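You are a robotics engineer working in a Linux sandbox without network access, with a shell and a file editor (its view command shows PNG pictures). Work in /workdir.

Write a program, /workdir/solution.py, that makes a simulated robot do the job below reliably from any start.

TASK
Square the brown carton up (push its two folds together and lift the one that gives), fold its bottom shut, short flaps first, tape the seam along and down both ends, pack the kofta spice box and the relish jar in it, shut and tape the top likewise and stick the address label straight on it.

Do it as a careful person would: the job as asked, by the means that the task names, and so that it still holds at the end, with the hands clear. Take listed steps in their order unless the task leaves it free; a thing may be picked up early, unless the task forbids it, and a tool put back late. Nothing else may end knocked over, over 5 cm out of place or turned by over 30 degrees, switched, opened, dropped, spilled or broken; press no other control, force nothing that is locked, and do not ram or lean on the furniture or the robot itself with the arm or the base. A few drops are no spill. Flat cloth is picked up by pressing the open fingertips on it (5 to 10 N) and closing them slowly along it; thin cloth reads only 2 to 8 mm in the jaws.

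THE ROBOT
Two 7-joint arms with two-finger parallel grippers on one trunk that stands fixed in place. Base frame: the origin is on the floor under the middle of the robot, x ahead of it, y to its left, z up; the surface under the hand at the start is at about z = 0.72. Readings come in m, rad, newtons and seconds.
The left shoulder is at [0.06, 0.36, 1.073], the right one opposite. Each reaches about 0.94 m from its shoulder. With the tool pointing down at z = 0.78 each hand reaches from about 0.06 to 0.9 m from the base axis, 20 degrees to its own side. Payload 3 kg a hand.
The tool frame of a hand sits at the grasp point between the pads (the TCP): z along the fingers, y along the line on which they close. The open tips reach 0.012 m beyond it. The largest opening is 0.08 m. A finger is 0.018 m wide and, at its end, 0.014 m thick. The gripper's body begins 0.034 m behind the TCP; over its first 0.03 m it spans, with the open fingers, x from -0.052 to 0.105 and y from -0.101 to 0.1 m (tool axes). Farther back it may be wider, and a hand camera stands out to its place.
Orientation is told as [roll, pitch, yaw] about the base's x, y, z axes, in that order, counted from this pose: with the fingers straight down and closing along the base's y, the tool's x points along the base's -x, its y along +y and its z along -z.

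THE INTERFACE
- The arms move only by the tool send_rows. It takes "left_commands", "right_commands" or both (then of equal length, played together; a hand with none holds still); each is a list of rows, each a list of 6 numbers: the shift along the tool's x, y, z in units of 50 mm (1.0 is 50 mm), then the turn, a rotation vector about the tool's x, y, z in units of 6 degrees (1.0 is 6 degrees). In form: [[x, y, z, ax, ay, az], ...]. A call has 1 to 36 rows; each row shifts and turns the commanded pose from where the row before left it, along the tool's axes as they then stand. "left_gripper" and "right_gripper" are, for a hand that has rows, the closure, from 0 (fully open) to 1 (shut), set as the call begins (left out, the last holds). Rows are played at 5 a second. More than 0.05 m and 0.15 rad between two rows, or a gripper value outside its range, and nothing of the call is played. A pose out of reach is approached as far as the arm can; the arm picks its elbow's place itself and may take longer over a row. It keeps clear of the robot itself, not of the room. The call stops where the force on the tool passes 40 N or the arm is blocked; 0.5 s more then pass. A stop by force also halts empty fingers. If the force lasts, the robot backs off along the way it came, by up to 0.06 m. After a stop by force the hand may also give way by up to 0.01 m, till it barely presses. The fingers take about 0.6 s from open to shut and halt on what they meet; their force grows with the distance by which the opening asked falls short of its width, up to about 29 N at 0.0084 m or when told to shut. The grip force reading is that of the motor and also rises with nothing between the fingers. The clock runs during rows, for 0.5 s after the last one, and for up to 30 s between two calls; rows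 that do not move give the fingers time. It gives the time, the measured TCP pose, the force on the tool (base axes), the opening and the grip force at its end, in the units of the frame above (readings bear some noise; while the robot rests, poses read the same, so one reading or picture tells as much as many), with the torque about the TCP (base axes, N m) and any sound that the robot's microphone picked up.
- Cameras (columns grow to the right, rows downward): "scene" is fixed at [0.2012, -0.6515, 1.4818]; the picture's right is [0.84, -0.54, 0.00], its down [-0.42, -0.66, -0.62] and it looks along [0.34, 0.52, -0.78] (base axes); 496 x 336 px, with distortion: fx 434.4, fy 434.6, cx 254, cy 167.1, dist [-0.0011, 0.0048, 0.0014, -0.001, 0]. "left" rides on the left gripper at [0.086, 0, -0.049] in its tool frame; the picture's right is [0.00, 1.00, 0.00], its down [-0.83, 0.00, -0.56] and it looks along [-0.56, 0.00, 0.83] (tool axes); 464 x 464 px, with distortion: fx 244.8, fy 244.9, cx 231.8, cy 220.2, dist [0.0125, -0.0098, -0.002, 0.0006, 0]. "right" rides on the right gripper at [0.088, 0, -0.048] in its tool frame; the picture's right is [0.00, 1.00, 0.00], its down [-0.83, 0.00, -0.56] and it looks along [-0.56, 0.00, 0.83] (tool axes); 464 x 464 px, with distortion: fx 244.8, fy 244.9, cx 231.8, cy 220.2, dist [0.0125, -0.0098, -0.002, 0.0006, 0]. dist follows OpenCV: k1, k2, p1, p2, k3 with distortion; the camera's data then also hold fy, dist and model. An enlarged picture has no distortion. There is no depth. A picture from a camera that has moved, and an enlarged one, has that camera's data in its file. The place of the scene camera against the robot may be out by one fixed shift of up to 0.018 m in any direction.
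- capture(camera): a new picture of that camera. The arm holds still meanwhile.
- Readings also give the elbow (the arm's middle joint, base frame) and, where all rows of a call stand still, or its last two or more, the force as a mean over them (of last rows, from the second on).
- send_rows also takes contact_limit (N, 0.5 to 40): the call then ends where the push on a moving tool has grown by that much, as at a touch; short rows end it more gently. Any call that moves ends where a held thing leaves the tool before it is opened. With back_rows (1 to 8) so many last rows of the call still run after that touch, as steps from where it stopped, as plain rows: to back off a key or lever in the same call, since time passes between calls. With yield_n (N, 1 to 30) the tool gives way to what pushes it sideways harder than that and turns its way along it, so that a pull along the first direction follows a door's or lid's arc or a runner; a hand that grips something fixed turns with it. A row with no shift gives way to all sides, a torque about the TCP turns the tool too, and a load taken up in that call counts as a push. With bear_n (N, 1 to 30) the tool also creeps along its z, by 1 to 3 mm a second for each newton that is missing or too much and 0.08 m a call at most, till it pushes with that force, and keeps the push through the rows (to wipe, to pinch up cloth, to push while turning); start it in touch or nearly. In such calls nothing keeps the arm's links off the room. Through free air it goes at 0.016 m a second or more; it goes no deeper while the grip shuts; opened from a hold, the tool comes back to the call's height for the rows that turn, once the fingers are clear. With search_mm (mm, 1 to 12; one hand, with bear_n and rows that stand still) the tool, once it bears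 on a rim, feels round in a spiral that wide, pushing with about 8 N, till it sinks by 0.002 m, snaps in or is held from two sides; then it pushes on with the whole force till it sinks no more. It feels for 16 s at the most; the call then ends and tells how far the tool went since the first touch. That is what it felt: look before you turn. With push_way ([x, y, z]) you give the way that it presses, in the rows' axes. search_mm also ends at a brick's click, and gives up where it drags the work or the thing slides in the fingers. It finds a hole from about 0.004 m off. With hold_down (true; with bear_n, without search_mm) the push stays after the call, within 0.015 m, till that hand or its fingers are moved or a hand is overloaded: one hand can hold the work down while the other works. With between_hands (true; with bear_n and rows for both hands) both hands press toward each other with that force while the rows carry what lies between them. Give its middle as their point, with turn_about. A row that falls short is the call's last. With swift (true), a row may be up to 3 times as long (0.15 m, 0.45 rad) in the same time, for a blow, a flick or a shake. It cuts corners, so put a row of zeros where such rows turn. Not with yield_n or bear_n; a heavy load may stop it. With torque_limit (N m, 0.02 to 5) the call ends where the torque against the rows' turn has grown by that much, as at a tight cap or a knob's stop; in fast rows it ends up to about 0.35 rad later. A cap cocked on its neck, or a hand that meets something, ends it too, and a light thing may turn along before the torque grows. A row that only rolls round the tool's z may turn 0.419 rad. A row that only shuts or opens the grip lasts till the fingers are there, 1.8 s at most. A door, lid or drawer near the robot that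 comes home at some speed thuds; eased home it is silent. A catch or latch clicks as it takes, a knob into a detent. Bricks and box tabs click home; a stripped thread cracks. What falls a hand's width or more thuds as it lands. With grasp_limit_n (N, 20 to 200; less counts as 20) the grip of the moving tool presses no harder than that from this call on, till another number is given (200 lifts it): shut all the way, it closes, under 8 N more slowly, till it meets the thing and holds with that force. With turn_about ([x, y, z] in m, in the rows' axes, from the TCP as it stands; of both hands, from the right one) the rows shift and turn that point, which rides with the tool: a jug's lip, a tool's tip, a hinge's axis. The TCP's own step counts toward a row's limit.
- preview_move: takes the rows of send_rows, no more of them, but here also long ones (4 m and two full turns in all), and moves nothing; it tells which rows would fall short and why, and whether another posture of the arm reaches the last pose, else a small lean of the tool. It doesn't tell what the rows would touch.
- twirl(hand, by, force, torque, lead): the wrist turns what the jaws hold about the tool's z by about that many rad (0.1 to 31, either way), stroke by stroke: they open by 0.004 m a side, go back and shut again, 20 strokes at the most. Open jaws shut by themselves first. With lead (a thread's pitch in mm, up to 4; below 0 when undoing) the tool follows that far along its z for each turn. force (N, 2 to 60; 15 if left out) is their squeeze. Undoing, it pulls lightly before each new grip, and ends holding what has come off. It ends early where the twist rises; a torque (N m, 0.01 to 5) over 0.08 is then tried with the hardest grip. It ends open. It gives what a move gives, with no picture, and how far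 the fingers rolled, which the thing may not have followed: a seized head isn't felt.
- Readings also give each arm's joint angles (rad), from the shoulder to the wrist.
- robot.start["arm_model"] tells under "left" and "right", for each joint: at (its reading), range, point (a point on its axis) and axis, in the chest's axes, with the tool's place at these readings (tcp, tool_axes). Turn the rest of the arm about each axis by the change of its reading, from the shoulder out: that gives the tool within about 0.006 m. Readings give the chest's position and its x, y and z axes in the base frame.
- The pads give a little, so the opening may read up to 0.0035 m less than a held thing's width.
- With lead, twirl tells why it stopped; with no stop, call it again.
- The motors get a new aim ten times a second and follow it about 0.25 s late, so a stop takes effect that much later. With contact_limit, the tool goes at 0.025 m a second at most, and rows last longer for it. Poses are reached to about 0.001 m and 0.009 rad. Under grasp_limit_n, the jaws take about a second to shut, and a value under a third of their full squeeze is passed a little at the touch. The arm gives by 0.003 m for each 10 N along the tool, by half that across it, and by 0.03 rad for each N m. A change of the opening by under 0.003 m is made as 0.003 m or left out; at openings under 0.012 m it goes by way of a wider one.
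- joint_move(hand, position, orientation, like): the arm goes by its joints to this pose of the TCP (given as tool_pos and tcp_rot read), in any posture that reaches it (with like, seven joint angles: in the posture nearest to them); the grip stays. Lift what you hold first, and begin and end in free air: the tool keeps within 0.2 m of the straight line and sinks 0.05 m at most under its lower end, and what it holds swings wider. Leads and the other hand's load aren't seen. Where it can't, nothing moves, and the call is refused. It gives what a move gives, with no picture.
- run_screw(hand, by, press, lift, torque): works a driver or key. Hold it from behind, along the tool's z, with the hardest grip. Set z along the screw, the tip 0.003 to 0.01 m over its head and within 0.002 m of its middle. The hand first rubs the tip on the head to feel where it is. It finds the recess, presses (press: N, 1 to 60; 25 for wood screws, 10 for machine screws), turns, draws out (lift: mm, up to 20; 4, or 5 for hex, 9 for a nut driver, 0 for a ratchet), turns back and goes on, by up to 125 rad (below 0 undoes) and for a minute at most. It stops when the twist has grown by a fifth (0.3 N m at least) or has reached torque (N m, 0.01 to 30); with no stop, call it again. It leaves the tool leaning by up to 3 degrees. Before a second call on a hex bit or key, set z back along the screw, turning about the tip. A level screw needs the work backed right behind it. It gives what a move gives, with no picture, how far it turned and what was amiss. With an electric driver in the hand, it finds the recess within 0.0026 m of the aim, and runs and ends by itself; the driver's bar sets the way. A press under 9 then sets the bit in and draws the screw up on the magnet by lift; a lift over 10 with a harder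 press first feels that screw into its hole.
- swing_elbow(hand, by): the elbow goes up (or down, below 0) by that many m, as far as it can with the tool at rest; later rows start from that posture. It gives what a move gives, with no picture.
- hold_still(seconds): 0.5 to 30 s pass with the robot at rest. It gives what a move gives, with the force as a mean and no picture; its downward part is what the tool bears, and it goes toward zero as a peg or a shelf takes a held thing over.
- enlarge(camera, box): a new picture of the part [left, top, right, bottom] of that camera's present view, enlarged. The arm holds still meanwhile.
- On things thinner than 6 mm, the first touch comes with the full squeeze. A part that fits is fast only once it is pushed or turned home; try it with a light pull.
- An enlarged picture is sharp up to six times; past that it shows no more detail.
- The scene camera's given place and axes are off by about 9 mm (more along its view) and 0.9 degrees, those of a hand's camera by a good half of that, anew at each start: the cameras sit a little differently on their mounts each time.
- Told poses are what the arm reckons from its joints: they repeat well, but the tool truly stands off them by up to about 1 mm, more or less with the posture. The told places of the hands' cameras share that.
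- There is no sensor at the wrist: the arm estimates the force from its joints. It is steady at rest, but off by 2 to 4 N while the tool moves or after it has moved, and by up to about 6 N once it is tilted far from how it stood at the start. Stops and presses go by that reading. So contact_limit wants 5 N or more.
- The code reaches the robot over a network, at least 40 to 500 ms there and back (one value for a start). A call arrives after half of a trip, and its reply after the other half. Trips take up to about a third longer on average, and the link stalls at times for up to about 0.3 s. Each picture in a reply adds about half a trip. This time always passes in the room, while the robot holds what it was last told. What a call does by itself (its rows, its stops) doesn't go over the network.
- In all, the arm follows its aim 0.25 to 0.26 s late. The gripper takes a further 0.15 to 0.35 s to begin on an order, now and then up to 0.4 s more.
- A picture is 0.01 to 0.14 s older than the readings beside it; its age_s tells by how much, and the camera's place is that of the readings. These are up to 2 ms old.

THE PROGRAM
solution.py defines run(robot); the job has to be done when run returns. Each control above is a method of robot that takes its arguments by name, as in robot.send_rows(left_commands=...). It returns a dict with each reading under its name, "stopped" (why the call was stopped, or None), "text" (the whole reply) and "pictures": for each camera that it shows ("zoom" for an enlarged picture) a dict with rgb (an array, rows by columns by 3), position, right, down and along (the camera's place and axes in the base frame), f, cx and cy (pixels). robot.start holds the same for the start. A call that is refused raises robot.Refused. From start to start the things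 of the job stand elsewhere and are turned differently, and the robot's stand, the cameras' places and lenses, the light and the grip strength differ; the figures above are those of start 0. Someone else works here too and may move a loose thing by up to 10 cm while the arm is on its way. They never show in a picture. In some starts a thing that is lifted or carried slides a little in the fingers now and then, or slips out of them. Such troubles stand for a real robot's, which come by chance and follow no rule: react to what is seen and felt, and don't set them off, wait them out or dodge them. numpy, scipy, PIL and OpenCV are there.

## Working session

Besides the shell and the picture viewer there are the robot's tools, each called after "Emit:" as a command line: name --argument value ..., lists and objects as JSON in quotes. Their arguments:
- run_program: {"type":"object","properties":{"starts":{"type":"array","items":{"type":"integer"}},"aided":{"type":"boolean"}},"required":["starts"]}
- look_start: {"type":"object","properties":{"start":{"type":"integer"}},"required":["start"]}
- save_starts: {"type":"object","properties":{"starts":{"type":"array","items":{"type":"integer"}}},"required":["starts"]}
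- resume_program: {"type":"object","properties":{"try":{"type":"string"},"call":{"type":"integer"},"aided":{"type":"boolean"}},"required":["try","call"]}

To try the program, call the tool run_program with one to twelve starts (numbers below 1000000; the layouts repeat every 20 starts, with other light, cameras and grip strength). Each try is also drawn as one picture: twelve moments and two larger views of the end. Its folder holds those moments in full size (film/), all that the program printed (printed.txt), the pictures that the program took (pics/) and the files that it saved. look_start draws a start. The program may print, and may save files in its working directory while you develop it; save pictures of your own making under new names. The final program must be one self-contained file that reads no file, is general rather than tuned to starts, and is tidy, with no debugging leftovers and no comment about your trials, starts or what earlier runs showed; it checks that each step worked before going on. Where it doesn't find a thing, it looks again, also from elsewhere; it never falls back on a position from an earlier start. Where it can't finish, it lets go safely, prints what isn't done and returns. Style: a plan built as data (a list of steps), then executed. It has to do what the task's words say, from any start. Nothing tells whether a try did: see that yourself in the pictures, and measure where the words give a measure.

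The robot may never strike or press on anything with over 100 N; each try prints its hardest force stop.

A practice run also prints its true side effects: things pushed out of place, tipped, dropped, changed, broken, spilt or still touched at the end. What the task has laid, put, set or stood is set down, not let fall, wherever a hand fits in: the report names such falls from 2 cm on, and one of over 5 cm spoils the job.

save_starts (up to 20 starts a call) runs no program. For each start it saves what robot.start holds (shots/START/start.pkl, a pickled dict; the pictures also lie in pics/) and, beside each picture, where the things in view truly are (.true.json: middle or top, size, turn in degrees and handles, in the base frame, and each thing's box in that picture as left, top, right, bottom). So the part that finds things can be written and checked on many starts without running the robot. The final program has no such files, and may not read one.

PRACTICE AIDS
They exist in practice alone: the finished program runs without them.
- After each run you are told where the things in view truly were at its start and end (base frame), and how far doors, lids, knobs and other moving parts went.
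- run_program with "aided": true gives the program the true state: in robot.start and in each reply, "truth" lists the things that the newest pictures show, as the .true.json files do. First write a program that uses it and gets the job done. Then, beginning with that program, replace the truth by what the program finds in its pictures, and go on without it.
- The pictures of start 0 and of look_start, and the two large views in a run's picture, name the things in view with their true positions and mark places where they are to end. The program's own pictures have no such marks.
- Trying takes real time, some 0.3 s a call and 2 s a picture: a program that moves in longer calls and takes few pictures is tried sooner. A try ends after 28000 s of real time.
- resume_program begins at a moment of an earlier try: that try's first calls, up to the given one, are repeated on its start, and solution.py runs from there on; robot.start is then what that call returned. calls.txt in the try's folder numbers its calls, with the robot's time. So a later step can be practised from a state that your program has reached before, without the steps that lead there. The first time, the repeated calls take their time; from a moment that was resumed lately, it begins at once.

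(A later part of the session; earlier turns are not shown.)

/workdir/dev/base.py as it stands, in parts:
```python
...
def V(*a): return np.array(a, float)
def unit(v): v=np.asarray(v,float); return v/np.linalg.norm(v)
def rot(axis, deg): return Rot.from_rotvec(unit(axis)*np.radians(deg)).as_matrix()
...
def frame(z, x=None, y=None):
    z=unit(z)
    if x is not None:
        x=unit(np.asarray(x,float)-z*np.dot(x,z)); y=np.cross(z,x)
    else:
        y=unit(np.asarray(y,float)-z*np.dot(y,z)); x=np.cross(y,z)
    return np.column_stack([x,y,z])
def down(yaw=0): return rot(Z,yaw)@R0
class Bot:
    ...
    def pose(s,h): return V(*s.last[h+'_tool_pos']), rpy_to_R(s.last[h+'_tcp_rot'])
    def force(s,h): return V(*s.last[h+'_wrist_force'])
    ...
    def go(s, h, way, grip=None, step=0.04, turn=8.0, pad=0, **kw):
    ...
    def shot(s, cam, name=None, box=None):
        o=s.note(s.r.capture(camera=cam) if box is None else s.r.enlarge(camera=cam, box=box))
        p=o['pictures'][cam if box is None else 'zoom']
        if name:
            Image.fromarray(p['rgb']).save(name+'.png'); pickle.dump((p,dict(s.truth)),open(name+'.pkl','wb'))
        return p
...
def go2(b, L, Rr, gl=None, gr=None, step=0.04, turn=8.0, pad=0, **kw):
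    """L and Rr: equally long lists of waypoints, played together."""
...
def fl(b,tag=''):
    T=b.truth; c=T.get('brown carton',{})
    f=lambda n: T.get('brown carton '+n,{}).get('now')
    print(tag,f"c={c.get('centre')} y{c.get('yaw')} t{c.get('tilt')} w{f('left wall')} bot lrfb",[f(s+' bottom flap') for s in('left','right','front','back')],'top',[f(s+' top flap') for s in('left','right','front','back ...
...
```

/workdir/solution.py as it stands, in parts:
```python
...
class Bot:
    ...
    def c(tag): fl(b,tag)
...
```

View /workdir/m0.png

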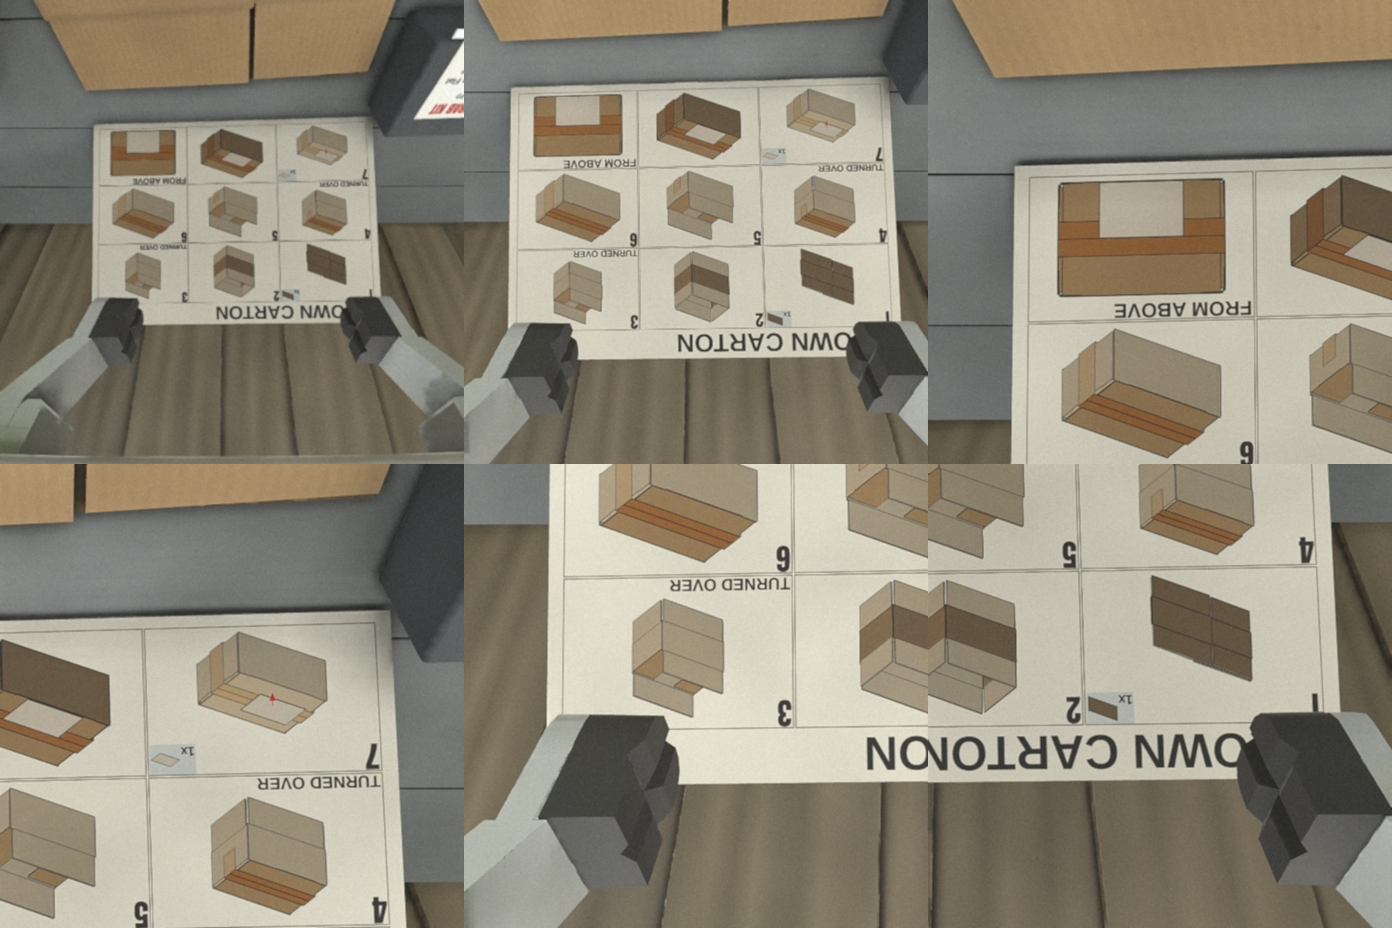

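View /workdir/m1.png

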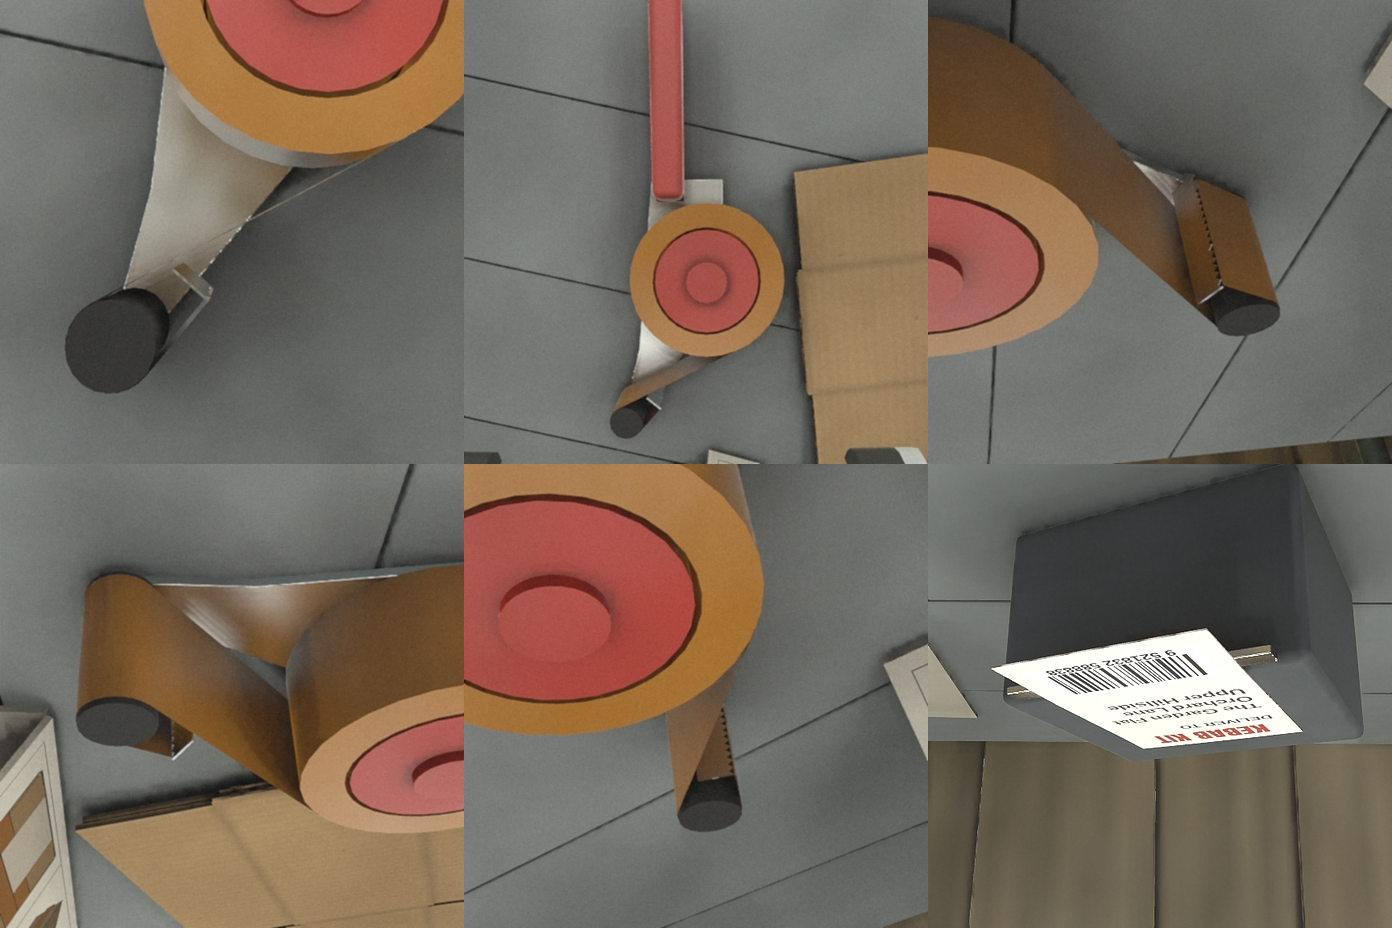

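```bash
cd /workdir/dev; cat > e16.py <<'EOF'
def run(robot):
    b=Bot(robot); b.shot('right')
    b.go('right',(V(0.5,-0.55,1.05),down())); b.shot('scene'); fl(b,'start')
    T=b.truth; c=V(*T['brown carton']['centre']); c[2]=0.72; a=rot(Z,T['brown carton']['yaw'])@X; d=np.cross(Z,a)
    edge=V(*T['brown carton back bottom flap']['pivot'])-d*0.076
    print(edge)
    def RP(p): p=np.radians(p); return frame(d*np.cos(p)-Z*np.sin(p),x=-a)
    R=RP(45); p=edge-R@V(0,-0.011,-0.010)
    b.go('left',[(p+Z*0.15-d*0.03,RP(90)),(p-d*0.045+Z*0.01,R),(p-d*0.04,R)],grip=0.5); b.shot('left','a0')
    b.go('left',(p,R),step=0.015,pad=1); fl(b,'in'); b.shot('left','a1')
    b.go('left',(p+Z*0.015,R),grip=1.0,step=0.003,pad=1); fl(b,'shut'); print(b.last['left_width'])
    for dz,pt in((0.04,45),(0.08,45),(0.12,55),(0.15,75),(0.15,90)):
        b.go('left',(p+Z*dz+d*dz*0.6,RP(pt)),step=0.015,turn=5,pad=1); b.shot('scene'); fl(b,f'up {dz} {pt}'); print(b.last['left_width'],b.pose('left')[0])
    b.shot('scene','a2')
    q=V(0.55,-0.10,p[2]+0.15)
    b.go('left',(q,down()),step=0.02,turn=6,pad=2); b.shot('scene'); fl(b,'turned')
    for z in (0.99,0.975,0.962):
        q[2]=z; b.go('left',(q.copy(),down()),step=0.008,pad=1); fl(b,f'down {z}')
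    b.shot('scene','a3'); b.shot('left','a4')
EOF
cat base.py e16.py > ../solution.py
```

```text
(no output)
```

Emit:
resume_program --try "026_start21" --call 20 --aided true

```text
start 21: the program ran to its end; ended at 78 s after 26 calls; force stops 0; side effects: kit carton back bottom is still touched; picture: runs/029_start21/film.png
truly, at the start (base frame, m): brown carton middle [0.55, -0.175, 0.722], turned -90.0 degrees; kofta spice box middle [0.508, 0.16, 0.74], turned 68.0 degrees; brown carton inside top [0.505, -0.175, 0.798], turned -90.0 degrees; relish jar middle [0.414, 0.169, 0.752], turned 52.0 degrees; address label middle [0.645, 0.08, 0.795], turned -90.0 degrees; brown carton back bottom flap middle [0.461, -0.325, 0.731], turned to 0.0 degrees (shut 90.0, open 0.0); brown carton back wall middle [0.55, -0.325, 0.731], turned to 178.0 degrees (shut 90.0, open 0.0); label feeder middle [0.671, 0.08, 0.757], turned -90.0 degrees; brown carton front bottom flap middle [0.461, -0.175, 0.722], turned to 0.0 degrees (shut 90.0, open 0.0); brown carton left bottom flap middle [0.465, -0.14, 0.728], turned to 0.0 degrees (shut 90.0, open 0.0); brown carton left wall middle [0.55, -0.14, 0.728], turned to 2.0 degrees (shut 90.0, open 0.0); brown carton back top flap middle [0.639, -0.325, 0.731], turned to 0.0 degrees (shut 90.0, open 0.0); brown carton front top flap middle [0.639, -0.175, 0.722], turned to 0.0 degrees (shut 90.0, open 0.0); brown carton left top flap middle [0.635, -0.14, 0.728], turned to 0.0 degrees (shut 90.0, open 0.0); red tape gun middle [0.514, -0.606, 0.749], turned 10.0 degrees
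truly, at the end (base frame, m): brown carton middle [0.514, -0.246, 0.874], turned 0.0 degrees; kofta spice box middle [0.508, 0.16, 0.74], turned 68.0 degrees; brown carton inside top [0.514, -0.171, 0.922], turned 0.0 degrees; address label middle [0.645, 0.08, 0.795], turned -90.0 degrees; brown carton back bottom flap middle [0.551, -0.099, 0.969], turned to -2.3 degrees (shut 90.0, open 0.0); brown carton back wall middle [0.552, -0.097, 0.881], turned to 104.4 degrees (shut 90.0, open 0.0); brown carton right bottom flap middle [0.644, -0.176, 0.962], turned to -0.0 degrees (shut 90.0, open 0.0); brown carton left bottom flap middle [0.421, -0.174, 0.962], turned to 0.0 degrees (shut 90.0, open 0.0); brown carton front bottom flap middle [0.514, -0.249, 0.963], turned to 0.1 degrees (shut 90.0, open 0.0); brown carton right wall middle [0.645, -0.172, 0.877], turned to 75.6 degrees (shut 90.0, open 0.0); brown carton left wall middle [0.421, -0.17, 0.877], turned to 75.6 degrees (shut 90.0, open 0.0); brown carton back top flap middle [0.552, -0.093, 0.792], turned to 0.0 degrees (shut 90.0, open 0.0); brown carton right top flap middle [0.645, -0.169, 0.793], turned to -0.0 degrees (shut 90.0, open 0.0); brown carton left top flap middle [0.421, -0.167, 0.792], turned to 0.0 degrees (shut 90.0, open 0.0); brown carton front top flap middle [0.514, -0.241, 0.785], turned to 0.9 degrees (shut 90.0, open 0.0); red tape gun middle [0.514, -0.606, 0.749], turned 10.0 degrees
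truly, parts that move: brown carton back bottom flap turns from 90 (shut) to 0 (open) degrees: 0 at the start, -13.5 to 0 on the way, -2.3 at the end; brown carton back wall turns from 90 (shut) to 0 (open) degrees: 178 at the start, 45 to 178 on the way, 104.4 at the end; brown carton front bottom flap turns from 90 (shut) to 0 (open) degrees: 0 at the start, 0 to 0.1 on the way, 0.1 at the end; brown carton left bottom flap turns from 90 (shut) to 0 (open) degrees: 0 at the start, 0 to 0 on the way, 0 at the end; brown carton left wall turns from 90 (shut) to 0 (open) degrees: 2 at the start, 2 to 135 on the way, 75.6 at the end; brown carton back top flap turns from 90 (shut) to 0 (open) degrees: 0 at the start, 0 to 0 on the way, 0 at the end; brown carton front top flap turns from 90 (shut) to 0 (open) degrees: 0 at the start, 0 to 6 on the way, 0.9 at the end; brown carton left top flap turns from 90 (shut) to 0 (open) degrees: 0 at the start, 0 to 0 on the way, 0 at the end
start c=[0.55, -0.261, 0.722] y-90.0 t0 w83.8 bot lrfb [0.0, -0.0, 0.1, 0.0] top [0.0, -0.0, 0.2, 0.0] FL [-0.1  0.5 -1.4] FR [-0.8  0.8 -1.6]
[ 0.424 -0.277  0.875]
in c=[0.55, -0.261, 0.722] y-90.0 t0 w83.8 bot lrfb [0.0, -0.0, 0.1, 0.0] top [0.0, -0.0, 0.2, 0.0] FL [0.7 1.4 0.9] FR [-1.1 -2.  -0.6]
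shut c=[0.55, -0.261, 0.722] y-90.0 t0 w83.8 bot lrfb [0.0, -0.0, 0.1, -13.5] top [0.0, -0.0, 0.4, 0.0] FL [-1.1  0.5  0.8] FR [-1.3 -2.3 -0.9]
0.0134
up 0.04 45 c=[0.55, -0.26, 0.733] y-90.0 t8 w83.8 bot lrfb [0.0, -0.0, 0.1, -13.5] top [0.0, -0.0, 5.1, 0.0] FL [ 1.1 -0.1  2.7] FR [-1.4 -2.1 -1.2]
0.0102 [ 0.4621 -0.2772  0.9166]
up 0.08 45 c=[0.536, -0.257, 0.759] y-90.0 t20 w83.8 bot lrfb [0.0, -0.0, 0.1, -13.5] top [0.0, -0.0, 5.2, 0.0] FL [1.3 1.3 2.5] FR [-1.5 -2.1 -0.9]
0.0061 [ 0.4865 -0.277   0.9562]
up 0.12 55 c=[0.49, -0.241, 0.799] y-90.0 t42 w83.8 bot lrfb [0.0, -0.0, 0.1, -10.6] top [0.0, -0.0, 6.0, 0.0] FL [ 1.1 -0.6  1.6] FR [-1.2 -1.3 -1.3]
0.0035 [ 0.5102 -0.2771  0.9964]
up 0.15 75 c=[0.418, -0.237, 0.872] y-90.0 t74 w74.2 bot lrfb [0.0, -0.0, 0.1, -1.3] top [0.0, -0.0, 0.9, 0.0] FL [ 0.7  0.9 -1.4] FR [-1.  -1.6 -1. ]
0.0032 [ 0.5285 -0.2762  1.0259]
up 0.15 90 c=[0.383, -0.239, 0.901] y-90.0 t87 w74.8 bot lrfb [0.0, -0.0, 0.1, -2.2] top [0.0, -0.0, 0.9, 0.0] FL [-0.5 -1.6 -1.4] FR [-1.2 -0.3 -0.4]
0.0032 [ 0.5288 -0.276   1.0252]
turned c=[0.514, -0.246, 0.902] y0.0 t88 w75.6 bot lrfb [0.0, -0.0, 0.1, -2.3] top [0.0, -0.0, 0.9, 0.0] FL [ 0.8  1.  -1.2] FR [-2.1 -0.5 -0.3]
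down 0.99 c=[0.514, -0.246, 0.902] y0.0 t88 w75.6 bot lrfb [0.0, -0.0, 0.1, -2.3] top [0.0, -0.0, 0.9, 0.0] FL [ 0.8  1.  -1.3] FR [-2.1 -0.5 -0.1]
down 0.975 c=[0.514, -0.246, 0.887] y0.0 t88 w75.6 bot lrfb [0.0, -0.0, 0.1, -2.3] top [0.0, -0.0, 0.9, 0.0] FL [0.7 0.4 0. ] FR [-2.2 -0.4 -0.6]
down 0.962 c=[0.514, -0.246, 0.874] y0.0 t88 w75.6 bot lrfb [0.0, -0.0, 0.1, -2.3] top [0.0, -0.0, 0.9, 0.0] FL [-0.9 -0.5 -0.3] FR [-2.2 -0.1  0.2]
```

```bash
cd /workdir/dev
cat > e17.py <<'EOF'
def run(robot):
    b=Bot(robot)
    p,R=b.cmd['left']; b.go('left',(p-Z*0.034,R),step=0.008,pad=1); b.shot('scene'); fl(b,'down')
    T=b.truth; P=V(*T['brown carton front bottom flap']['centre']); print(P); P[2]=0.962
    L=b.cmd['left'][0].copy(); print(L)
    R=down(0)
    b.go('right',[(P+Z*0.08,R)],grip=0.6); b.shot('right','b0')
EOF
cat > e17.py <<'EOF'
def run(robot):
    b=Bot(robot)
    p,R=b.cmd['left']; b.go('left',(p-Z*0.034,R),step=0.008,pad=1); b.shot('scene'); fl(b,'down')
    T=b.truth; P=V(*T['brown carton front bottom flap']['centre']); print(P); P[2]=0.958
    L=b.cmd['left'][0].copy(); print(L)
    R=down(0)
    def at(th):
        t=np.radians(th); return V(L[0]-0.15*np.cos(t)-0.07,L[1]-0.15*np.sin(t)-0.0035,0.958)
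    w=T['brown carton left wall']['now']
    b.go('right',[(at(w)+Z*0.08,R)],grip=0.6); b.shot('right','b0')
    b.go('right',at(w),R) if 0 else b.go('right',(at(w),R),step=0.015)
    b.go('right',(at(w),R),grip=1,pad=4); b.shot('scene'); fl(b,'gripped'); print(b.last['right_width'])
    for th in (80,85,90,95,100,90,80,70,60,70,80,90,100):
        b.go('right',(at(th),R),step=0.008,pad=2); fl(b,f'th {th}')
    b.shot('scene','b1')
EOF
cat base.py e17.py > ../solution.py; cat ../runs/029_start21/calls.txt | tail -3
```

```text
44 76.6 s send_rows
45 76.8 s capture
46 77.4 s capture
```

View /workdir/runs/029_start21/film.png

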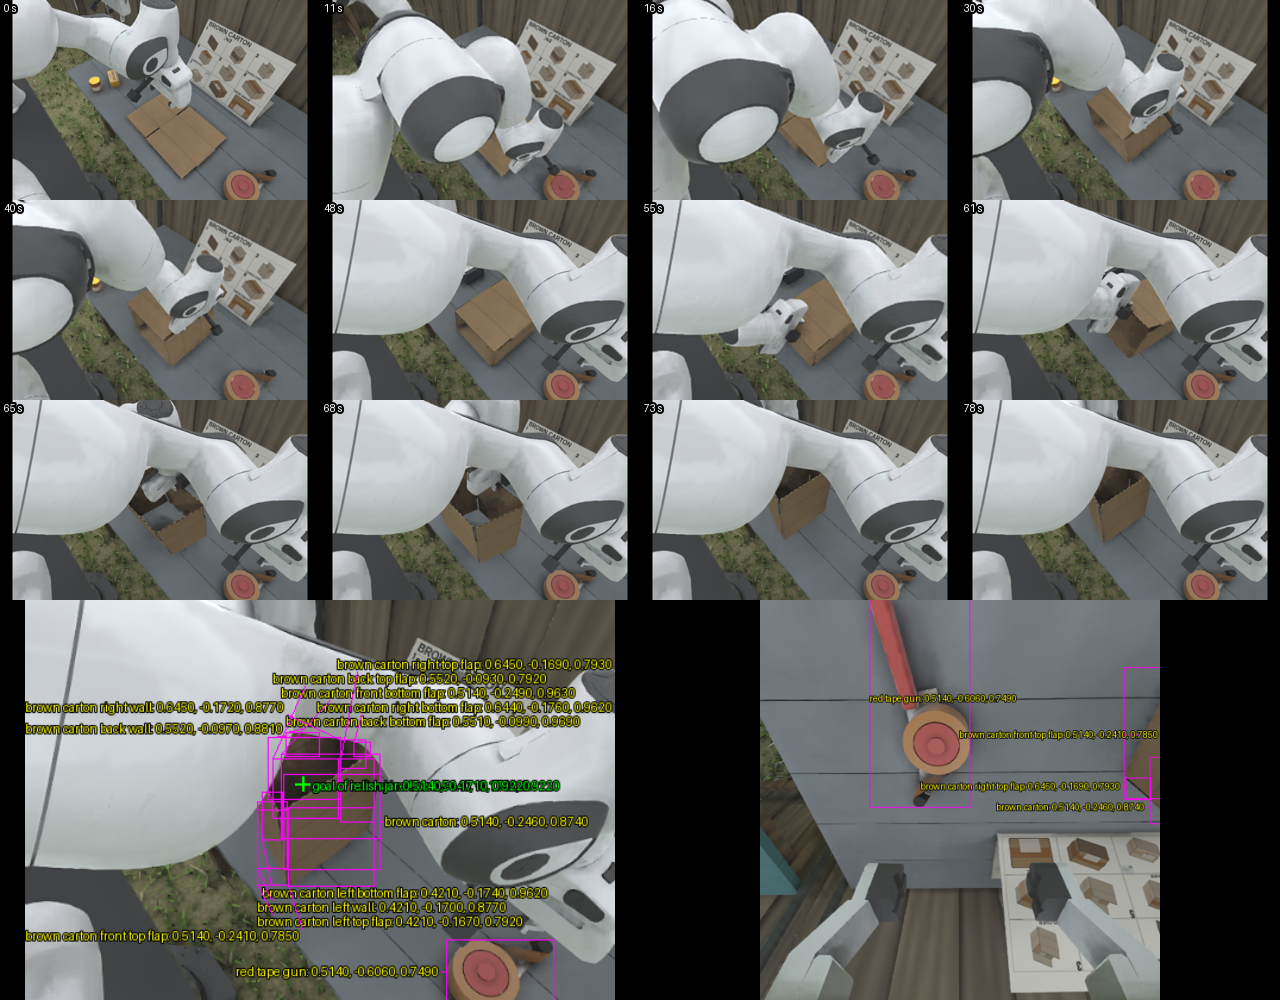

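Emit:
resume_program --try "029_start21" --call 44 --aided true

```text
start 21: the program ran to its end; ended at 111 s after 21 calls; force stops 0; side effects: kit carton back bottom is still touched; kit carton front bottom is still touched; picture: runs/030_start21/film.png
truly, at the start (base frame, m): brown carton middle [0.55, -0.175, 0.722], turned -90.0 degrees; kofta spice box middle [0.508, 0.16, 0.74], turned 68.0 degrees; brown carton inside top [0.505, -0.175, 0.798], turned -90.0 degrees; relish jar middle [0.414, 0.169, 0.752], turned 52.0 degrees; address label middle [0.645, 0.08, 0.795], turned -90.0 degrees; brown carton back bottom flap middle [0.461, -0.325, 0.731], turned to 0.0 degrees (shut 90.0, open 0.0); brown carton back wall middle [0.55, -0.325, 0.731], turned to 178.0 degrees (shut 90.0, open 0.0); label feeder middle [0.671, 0.08, 0.757], turned -90.0 degrees; brown carton front bottom flap middle [0.461, -0.175, 0.722], turned to 0.0 degrees (shut 90.0, open 0.0); brown carton left bottom flap middle [0.465, -0.14, 0.728], turned to 0.0 degrees (shut 90.0, open 0.0); brown carton left wall middle [0.55, -0.14, 0.728], turned to 2.0 degrees (shut 90.0, open 0.0); brown carton back top flap middle [0.639, -0.325, 0.731], turned to 0.0 degrees (shut 90.0, open 0.0); brown carton front top flap middle [0.639, -0.175, 0.722], turned to 0.0 degrees (shut 90.0, open 0.0); brown carton left top flap middle [0.635, -0.14, 0.728], turned to 0.0 degrees (shut 90.0, open 0.0); red tape gun middle [0.514, -0.606, 0.749], turned 10.0 degrees
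truly, at the end (base frame, m): brown carton middle [0.576, -0.251, 0.846], turned 0.0 degrees; kofta spice box middle [0.508, 0.16, 0.74], turned 68.0 degrees; brown carton inside top [0.576, -0.174, 0.891], turned 0.0 degrees; relish jar middle [0.414, 0.169, 0.752], turned 52.0 degrees; address label middle [0.645, 0.08, 0.795], turned -90.0 degrees; brown carton back bottom flap middle [0.551, -0.1, 0.936], turned to -0.2 degrees (shut 90.0, open 0.0); brown carton front bottom flap middle [0.576, -0.251, 0.935], turned to 0.1 degrees (shut 90.0, open 0.0); brown carton left bottom flap middle [0.452, -0.176, 0.932], turned to 0.0 degrees (shut 90.0, open 0.0); brown carton back wall middle [0.551, -0.1, 0.847], turned to 80.4 degrees (shut 90.0, open 0.0); brown carton left wall middle [0.452, -0.176, 0.847], turned to 99.6 degrees (shut 90.0, open 0.0); brown carton right bottom flap middle [0.675, -0.175, 0.932], turned to -0.0 degrees (shut 90.0, open 0.0); brown carton right wall middle [0.675, -0.174, 0.847], turned to 99.6 degrees (shut 90.0, open 0.0); brown carton back top flap middle [0.551, -0.099, 0.758], turned to 0.0 degrees (shut 90.0, open 0.0); brown carton front top flap middle [0.576, -0.25, 0.758], turned to 0.8 degrees (shut 90.0, open 0.0); brown carton left top flap middle [0.452, -0.176, 0.762], turned to 0.0 degrees (shut 90.0, open 0.0); brown carton right top flap middle [0.675, -0.174, 0.762], turned to -0.0 degrees (shut 90.0, open 0.0)
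truly, parts that move: brown carton back bottom flap turns from 90 (shut) to 0 (open) degrees: 0 at the start, -13.5 to 0 on the way, -0.2 at the end; brown carton back wall turns from 90 (shut) to 0 (open) degrees: 178 at the start, 80.4 to 178 on the way, 80.4 at the end; brown carton front bottom flap turns from 90 (shut) to 0 (open) degrees: 0 at the start, 0 to 0.2 on the way, 0.1 at the end; brown carton left bottom flap turns from 90 (shut) to 0 (open) degrees: 0 at the start, 0 to 0 on the way, 0 at the end; brown carton left wall turns from 90 (shut) to 0 (open) degrees: 2 at the start, 2 to 99.6 on the way, 99.6 at the end; brown carton back top flap turns from 90 (shut) to 0 (open) degrees: 0 at the start, 0 to 0 on the way, 0 at the end; brown carton front top flap turns from 90 (shut) to 0 (open) degrees: 0 at the start, 0 to 6 on the way, 0.8 at the end; brown carton left top flap turns from 90 (shut) to 0 (open) degrees: 0 at the start, 0 to 0 on the way, 0 at the end
down c=[0.514, -0.248, 0.846] y0.0 t90 w75.6 bot lrfb [0.0, -0.0, 0.1, -0.2] top [0.0, -0.0, 0.9, 0.0] FL [ 0.4  1.1 -0.3] FR [-2.5 -0.2  0.3]
[ 0.514 -0.248  0.935]
[ 0.5502 -0.0995  0.9632]
gripped c=[0.514, -0.248, 0.846] y0.0 t90 w75.6 bot lrfb [0.0, -0.0, 0.2, -0.2] top [0.0, -0.0, 0.8, 0.0] FL [ 0.1  1.1 -0.8] FR [-0.6 -0.5  0.2]
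0.0032
th 80 c=[0.525, -0.251, 0.846] y0.0 t90 w79.9 bot lrfb [0.0, -0.0, 0.1, -0.2] top [0.0, -0.0, 0.8, 0.0] FL [-0.1  1.  -0.8] FR [-3.7  1.4 -0.6]
th 85 c=[0.538, -0.253, 0.846] y0.0 t90 w84.9 bot lrfb [0.0, -0.0, 0.1, -0.3] top [0.0, -0.0, 0.8, 0.0] FL [ 0.3  0.4 -0.6] FR [-2.8  1.9 -0.8]
th 90 c=[0.551, -0.253, 0.846] y0.0 t90 w89.9 bot lrfb [0.0, -0.0, 0.0, -0.3] top [0.0, -0.0, 0.8, 0.0] FL [ 0.2  1.  -0.4] FR [-1.9  0.3 -0.3]
th 95 c=[0.564, -0.253, 0.846] y0.0 t90 w94.6 bot lrfb [0.0, -0.0, 0.1, -0.2] top [0.0, -0.0, 0.8, 0.0] FL [-0.8  1.2 -0.3] FR [-2.2  0.2 -0.6]
th 100 c=[0.576, -0.251, 0.847] y0.0 t90 w99.5 bot lrfb [0.0, -0.0, -0.0, -0.2] top [0.0, -0.0, 1.3, 0.0] FL [ 0.9 -1.2 -1.3] FR [-2.   0.  -1.2]
th 90 c=[0.551, -0.253, 0.846] y0.0 t90 w89.9 bot lrfb [0.0, -0.0, -0.0, -0.3] top [0.0, -0.0, 1.2, 0.0] FL [-0.7 -0.8 -1.7] FR [ 1.3  1.1 -1. ]
th 80 c=[0.525, -0.251, 0.846] y0.0 t90 w80.0 bot lrfb [0.0, -0.0, 0.0, -0.2] top [0.0, -0.0, 1.2, 0.0] FL [-0.2  0.  -0.8] FR [ 0.1 -0.9 -2.6]
th 70 c=[0.5, -0.245, 0.846] y0.0 t90 w70.1 bot lrfb [0.0, -0.0, 0.1, -0.3] top [0.0, -0.0, 1.2, 0.0] FL [-0.8 -0.9 -0.6] FR [2.5 0.2 0. ]
th 60 c=[0.476, -0.233, 0.846] y0.0 t90 w60.3 bot lrfb [0.0, -0.0, 0.1, -0.2] top [0.0, -0.0, 0.9, 0.0] FL [-0.9  0.3 -0.6] FR [ 1.7 -1.4 -1.9]
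th 70 c=[0.5, -0.244, 0.846] y0.0 t90 w70.1 bot lrfb [0.0, -0.0, 0.2, -0.1] top [0.0, -0.0, 0.9, 0.0] FL [-0.8  0.3 -0.6] FR [-2.9  0.3 -1.2]
th 80 c=[0.525, -0.251, 0.846] y0.0 t90 w79.8 bot lrfb [0.0, -0.0, 0.1, -0.2] top [0.0, -0.0, 0.9, 0.0] FL [-0.2  0.9 -0.7] FR [-1.7 -0.8 -2.3]
th 90 c=[0.551, -0.253, 0.846] y0.0 t90 w89.8 bot lrfb [0.0, -0.0, 0.0, -0.3] top [0.0, -0.0, 0.9, 0.0] FL [-0.3  0.7 -0.4] FR [-2.6  0.7 -0.5]
th 100 c=[0.576, -0.251, 0.846] y0.0 t90 w99.6 bot lrfb [0.0, -0.0, 0.1, -0.2] top [0.0, -0.0, 0.8, 0.0] FL [-0.6  0.8 -0.9] FR [-2.1 -0.9 -1.1]
```

```bash
cd /workdir/dev; cat >> base.py <<'EOF'
def flap_hand(out,tilt):
    """tool pointing down, leaning outward by tilt, camera on the outward side"""
    t=np.radians(tilt); return frame(-Z*np.cos(t)-out*np.sin(t),x=out)
def ang(b):
    T=b.truth; f=lambda n: T.get('brown carton '+n,{}).get('now')
    c=T['brown carton']
    return f"c={c['centre']} y{c['yaw']} t{c['tilt']} w{f('left wall')} bot {[f(s+' bottom flap') for s in('left','right','front','back')]} top {[f(s+' top flap') for s in('left','right','front','back')]} FL{b.force('left')} FR{b.force('right')}"
EOF
cat > e18.py <<'EOF'
def run(robot):
    b=Bot(robot); b.shot('scene')
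    p,R=b.cmd['right']; b.go('right',(V(0.4802,-0.2530,0.958),R),step=0.01)
    L=b.cmd['left'][0]; Rr=b.cmd['right'][0]
    go2(b,(L,None),(Rr,None),gl=0.6,gr=0.6,pad=3); go2(b,(L+Z*0.07,None),(Rr+Z*0.07,None)); b.shot('scene'); print('free',ang(b))
    T=b.truth; pf=V(*T['brown carton front bottom flap']['pivot']); pb=V(*T['brown carton back bottom flap']['pivot']); print(pf,pb)
    def P(h,out,th,r=0.06,tilt=15,off=0.0):
        t=np.radians(th); R=flap_hand(out,tilt)
        # th: outward bend; tip's outer edge touches the flap's inner face
        e=np.sin(t)*out+np.cos(t)*Z; n=-np.cos(t)*out+np.sin(t)*Z
        return h+e*r+n*(0.002+off)-R@V(0.0,0,0.004)+n*0.010,R
    pose=lambda th,**k:(P(pb,Y,th,**k),P(pf,-Y,th,**k))
    l,r=pose(0,off=0.005)
    go2(b,(l[0]+Z*0.08+Y*0.04,l[1]),(r[0]+Z*0.08-Y*0.04,r[1]),gl=1,gr=1)
    go2(b,[(l[0]+Z*0.05,l[1]),l],[(r[0]+Z*0.05,r[1]),r],step=0.02,pad=1); b.shot('left'); b.shot('right'); print('in',ang(b))
    last=0
    for th in (10,20,40,0,60,10,90,30,120,50):
        ws=[pose(t,r=0.05,tilt=15) for t in np.linspace(last,th,5)[1:]]; last=th
        go2(b,[w[0] for w in ws],[w[1] for w in ws],step=0.01,pad=3); print(th,ang(b))
    b.shot('scene','b1')
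EOF
cat base.py e18.py > ../solution.py; tail -2 ../runs/030_start21/calls.txt
```

```text
64 110.8 s send_rows
65 111.0 s capture
```

Emit:
resume_program --try "030_start21" --call 64 --aided true

```text
start 21: the program ran to its end; ended at 150 s after 20 calls; force stops 0; side effects: none; picture: runs/031_start21/film.png
truly, at the start (base frame, m): brown carton middle [0.55, -0.175, 0.722], turned -90.0 degrees; kofta spice box middle [0.508, 0.16, 0.74], turned 68.0 degrees; brown carton inside top [0.505, -0.175, 0.798], turned -90.0 degrees; relish jar middle [0.414, 0.169, 0.752], turned 52.0 degrees; address label middle [0.645, 0.08, 0.795], turned -90.0 degrees; brown carton back bottom flap middle [0.461, -0.325, 0.731], turned to 0.0 degrees (shut 90.0, open 0.0); brown carton back wall middle [0.55, -0.325, 0.731], turned to 178.0 degrees (shut 90.0, open 0.0); label feeder middle [0.671, 0.08, 0.757], turned -90.0 degrees; brown carton front bottom flap middle [0.461, -0.175, 0.722], turned to 0.0 degrees (shut 90.0, open 0.0); brown carton left bottom flap middle [0.465, -0.14, 0.728], turned to 0.0 degrees (shut 90.0, open 0.0); brown carton left wall middle [0.55, -0.14, 0.728], turned to 2.0 degrees (shut 90.0, open 0.0); brown carton back top flap middle [0.639, -0.325, 0.731], turned to 0.0 degrees (shut 90.0, open 0.0); brown carton front top flap middle [0.639, -0.175, 0.722], turned to 0.0 degrees (shut 90.0, open 0.0); brown carton left top flap middle [0.635, -0.14, 0.728], turned to 0.0 degrees (shut 90.0, open 0.0); red tape gun middle [0.514, -0.606, 0.749], turned 10.0 degrees
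truly, at the end (base frame, m): brown carton middle [0.55, -0.253, 0.846], turned 0.0 degrees; kofta spice box middle [0.508, 0.16, 0.74], turned 68.0 degrees; relish jar middle [0.414, 0.169, 0.752], turned 52.0 degrees; brown carton back bottom flap middle [0.555, -0.066, 0.915], turned to -61.8 degrees (shut 90.0, open 0.0); brown carton front bottom flap middle [0.55, -0.287, 0.915], turned to -62.3 degrees (shut 90.0, open 0.0); brown carton back wall middle [0.555, -0.099, 0.846], turned to 92.1 degrees (shut 90.0, open 0.0); brown carton right bottom flap middle [0.664, -0.176, 0.931], turned to -0.0 degrees (shut 90.0, open 0.0); brown carton left bottom flap middle [0.441, -0.176, 0.931], turned to 0.0 degrees (shut 90.0, open 0.0); brown carton right wall middle [0.664, -0.176, 0.846], turned to 87.9 degrees (shut 90.0, open 0.0); brown carton left wall middle [0.441, -0.176, 0.846], turned to 87.9 degrees (shut 90.0, open 0.0); brown carton back top flap middle [0.555, -0.099, 0.758], turned to 0.2 degrees (shut 90.0, open 0.0); brown carton front top flap middle [0.55, -0.253, 0.758], turned to 0.3 degrees (shut 90.0, open 0.0); brown carton right top flap middle [0.664, -0.176, 0.762], turned to -0.0 degrees (shut 90.0, open 0.0); brown carton left top flap middle [0.441, -0.176, 0.762], turned to 0.0 degrees (shut 90.0, open 0.0); leaflet middle [0.899, -0.25, 0.853], turned -90.0 degrees; red tape gun middle [0.514, -0.606, 0.749], turned 10.0 degrees
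truly, parts that move: brown carton back bottom flap turns from 90 (shut) to 0 (open) degrees: 0 at the start, -117.3 to 0 on the way, -61.8 at the end; brown carton back wall turns from 90 (shut) to 0 (open) degrees: 178 at the start, 80.4 to 178 on the way, 92.1 at the end; brown carton front bottom flap turns from 90 (shut) to 0 (open) degrees: 0 at the start, -117.8 to 0.2 on the way, -62.3 at the end; brown carton left bottom flap turns from 90 (shut) to 0 (open) degrees: 0 at the start, 0 to 0 on the way, 0 at the end; brown carton left wall turns from 90 (shut) to 0 (open) degrees: 2 at the start, 2 to 99.6 on the way, 87.9 at the end; brown carton back top flap turns from 90 (shut) to 0 (open) degrees: 0 at the start, -1.2 to 0.6 on the way, 0.2 at the end; brown carton front top flap turns from 90 (shut) to 0 (open) degrees: 0 at the start, 0 to 1.5 on the way, 0.3 at the end; brown carton left top flap turns from 90 (shut) to 0 (open) degrees: 0 at the start, 0 to 0 on the way, 0 at the end
free c=[0.552, -0.253, 0.846] y0.0 t90 w89.5 bot [0.0, -0.0, 0.1, -0.1] top [0.0, -0.0, 0.8, 0.0] FL[ 1.1 -0.3 -1.4] FR[-0.1  0.4 -1. ]
[ 0.552 -0.253  0.897] [ 0.553 -0.099  0.897]
in c=[0.552, -0.253, 0.846] y0.0 t90 w89.4 bot [0.0, -0.0, -0.1, -0.1] top [0.0, -0.0, 0.8, 0.0] FL[-1.2  1.9 -1.1] FR[-0.2  0.6  0.4]
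10 c=[0.552, -0.254, 0.846] y0.0 t90 w89.1 bot [0.0, -0.0, -10.7, -10.5] top [0.0, -0.0, 1.4, -0.5] FL[-2.1 -1.3  8.9] FR[-1.2  3.9  1.8]
20 c=[0.551, -0.255, 0.847] y0.0 t90 w88.9 bot [0.0, -0.0, -16.8, -17.6] top [0.0, -0.0, 1.5, -1.2] FL[-1.1 -5.4  6.7] FR[-1.7  7.8 -0.9]
40 c=[0.551, -0.255, 0.846] y0.0 t90 w88.9 bot [0.0, -0.0, -37.3, -38.1] top [0.0, -0.0, 1.4, -0.8] FL[-0.5 -4.6  4.1] FR[-0.9  8.4  4.7]
0 c=[0.551, -0.254, 0.846] y0.0 t90 w88.9 bot [0.0, -0.0, -16.2, -16.9] top [0.0, -0.0, 1.3, -0.6] FL[-1.7  1.6 -2. ] FR[-1.3  0.  -1.1]
60 c=[0.551, -0.253, 0.846] y0.0 t90 w88.9 bot [0.0, -0.0, -59.9, -58.7] top [0.0, -0.0, 1.1, -0.2] FL[-1.3 -4.   3.8] FR[0.2 4.5 3.9]
10 c=[0.551, -0.253, 0.846] y0.0 t90 w88.9 bot [0.0, -0.0, -29.1, -28.4] top [0.0, -0.0, 0.7, 0.2] FL[-0.8  1.1 -0.7] FR[-0.4 -1.2 -2.4]
90 c=[0.551, -0.253, 0.846] y0.0 t90 w88.8 bot [0.0, -0.0, -89.0, -88.6] top [0.0, -0.0, 0.5, 0.6] FL[-0.9 -3.9  2.3] FR[0.1 4.2 5. ]
30 c=[0.551, -0.253, 0.846] y0.0 t90 w88.5 bot [0.0, -0.0, -45.7, -45.5] top [0.0, -0.0, 0.2, 0.5] FL[-0.5  0.7 -2.6] FR[-0.1 -1.3 -1. ]
120 c=[0.551, -0.253, 0.846] y0.0 t90 w88.3 bot [0.0, -0.0, -117.8, -117.3] top [0.0, -0.0, 0.2, 0.5] FL[-2.1  3.   5.8] FR[0.6 1.2 7.2]
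50 c=[0.55, -0.253, 0.846] y0.0 t90 w87.9 bot [0.0, -0.0, -62.3, -61.8] top [0.0, -0.0, 0.3, 0.2] FL[ 0.1  0.8 -2.3] FR[ 0.  -0.8 -1.1]
```

```bash
cd /workdir/dev
cat >> base.py <<'EOF'
def tipc(R,n):
    """offset from the TCP of the fingertip point that leads along -n (closed gripper)"""
    l=R.T@(-n); return R@V(np.sign(l[0])*0.009*min(1,abs(l[0])*8),0,0.012 if l[2]>-0.05 else 0.0)
def inward(h,out,th,r,tilt,off=0.0):
    """fingertip on the outer face of a flap folded in by th"""
    t=np.radians(th); R=flap_hand(out,tilt)
    e=-np.sin(t)*out+np.cos(t)*Z; n=np.cos(t)*out+np.sin(t)*Z
    return h+e*r+n*(0.002+off)-tipc(R,n),R
EOF
cat > e19.py <<'EOF'
def run(robot):
    b=Bot(robot); b.shot('scene')
    L=b.cmd['left'][0]; Rr=b.cmd['right'][0]
    go2(b,(L+Z*0.10+Y*0.05,None),(Rr+Z*0.10-Y*0.05,None))
    T=b.truth; pn=V(0.441,-0.176,0.893); pf=V(0.664,-0.176,0.893)
    pose=lambda th,r,tilt=15,off=0:(inward(pf,X,th,r,tilt,off),inward(pn,-X,th,r,tilt,off))
    l,r=pose(0,0.06,off=0.01)
    go2(b,[(V(0.66,-0.03,1.05),flap_hand(unit(V(1,1,0)),15)),(l[0]+Z*0.08,l[1]),l],[(V(0.42,-0.3,1.05),r[1]),(r[0]+Z*0.08,r[1]),r],pad=1); b.shot('left'); b.shot('right'); print('in',ang(b))
    last=0
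    rr=lambda t: np.interp(t,[0,60,120],[0.06,0.05,0.035])
    for th in (20,60,90,120,50):
        ws=[pose(t,rr(t)) for t in np.linspace(last,th,5)[1:]]; last=th
        go2(b,[w[0] for w in ws],[w[1] for w in ws],step=0.01,pad=3); print(th,ang(b))
    b.shot('scene','b1')
    L=b.cmd['left'][0]; Rr=b.cmd['right'][0]
    hb=V(0.555,-0.099,0.897); hf=V(0.55,-0.253,0.897)
    def pl(th,tilt):
        return inward(hb,Y,th,0.06,tilt),inward(hf,-Y,th,0.06,tilt)
    def vert(h,out,lat,z,tilt): R=flap_hand(out,tilt); return h+out*lat+Z*z-R@V(-0.009,0,0.012),R
    go2(b,[(L+Z*0.08+X*0.02,None),(V(0.66,-0.0,1.02),flap_hand(unit(V(1,1,0)),15)),vert(hb,Y,0.09,0.08,20)],[(Rr+Z*0.08-X*0.02,None),(V(0.45,-0.32,1.02),flap_hand(unit(V(-1,-1,0)),15)),vert(hf,-Y,0.09,0.08,20)])
    b.shot('left'); b.shot('right'); print('pre',ang(b))
    for lat,z in ((0.08,0.015),(0.06,0.022),(0.04,0.04),(0.02,0.055),(0.0,0.06)):
        go2(b,vert(hb,Y,lat,z,20),vert(hf,-Y,lat,z,20),step=0.012,pad=1); print(lat,z,ang(b))
    last=0
    rr=lambda t: np.interp(t,[0,50,90],[0.06,0.05,0.04])
    for th in (30,50,70,90,30):
        ts=np.linspace(last,th,4)[1:]; last=th
        go2(b,[inward(hb,Y,t,rr(t),25) for t in ts],[inward(hf,-Y,t,rr(t),25) for t in ts],step=0.01,pad=3); print(th,ang(b))
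    b.shot('scene','b2'); b.shot('left','b3')
EOF
cat base.py e19.py > ../solution.py; tail -2 ../runs/031_start21/calls.txt
```

```text
83 149.8 s send_rows
84 150.1 s capture
```

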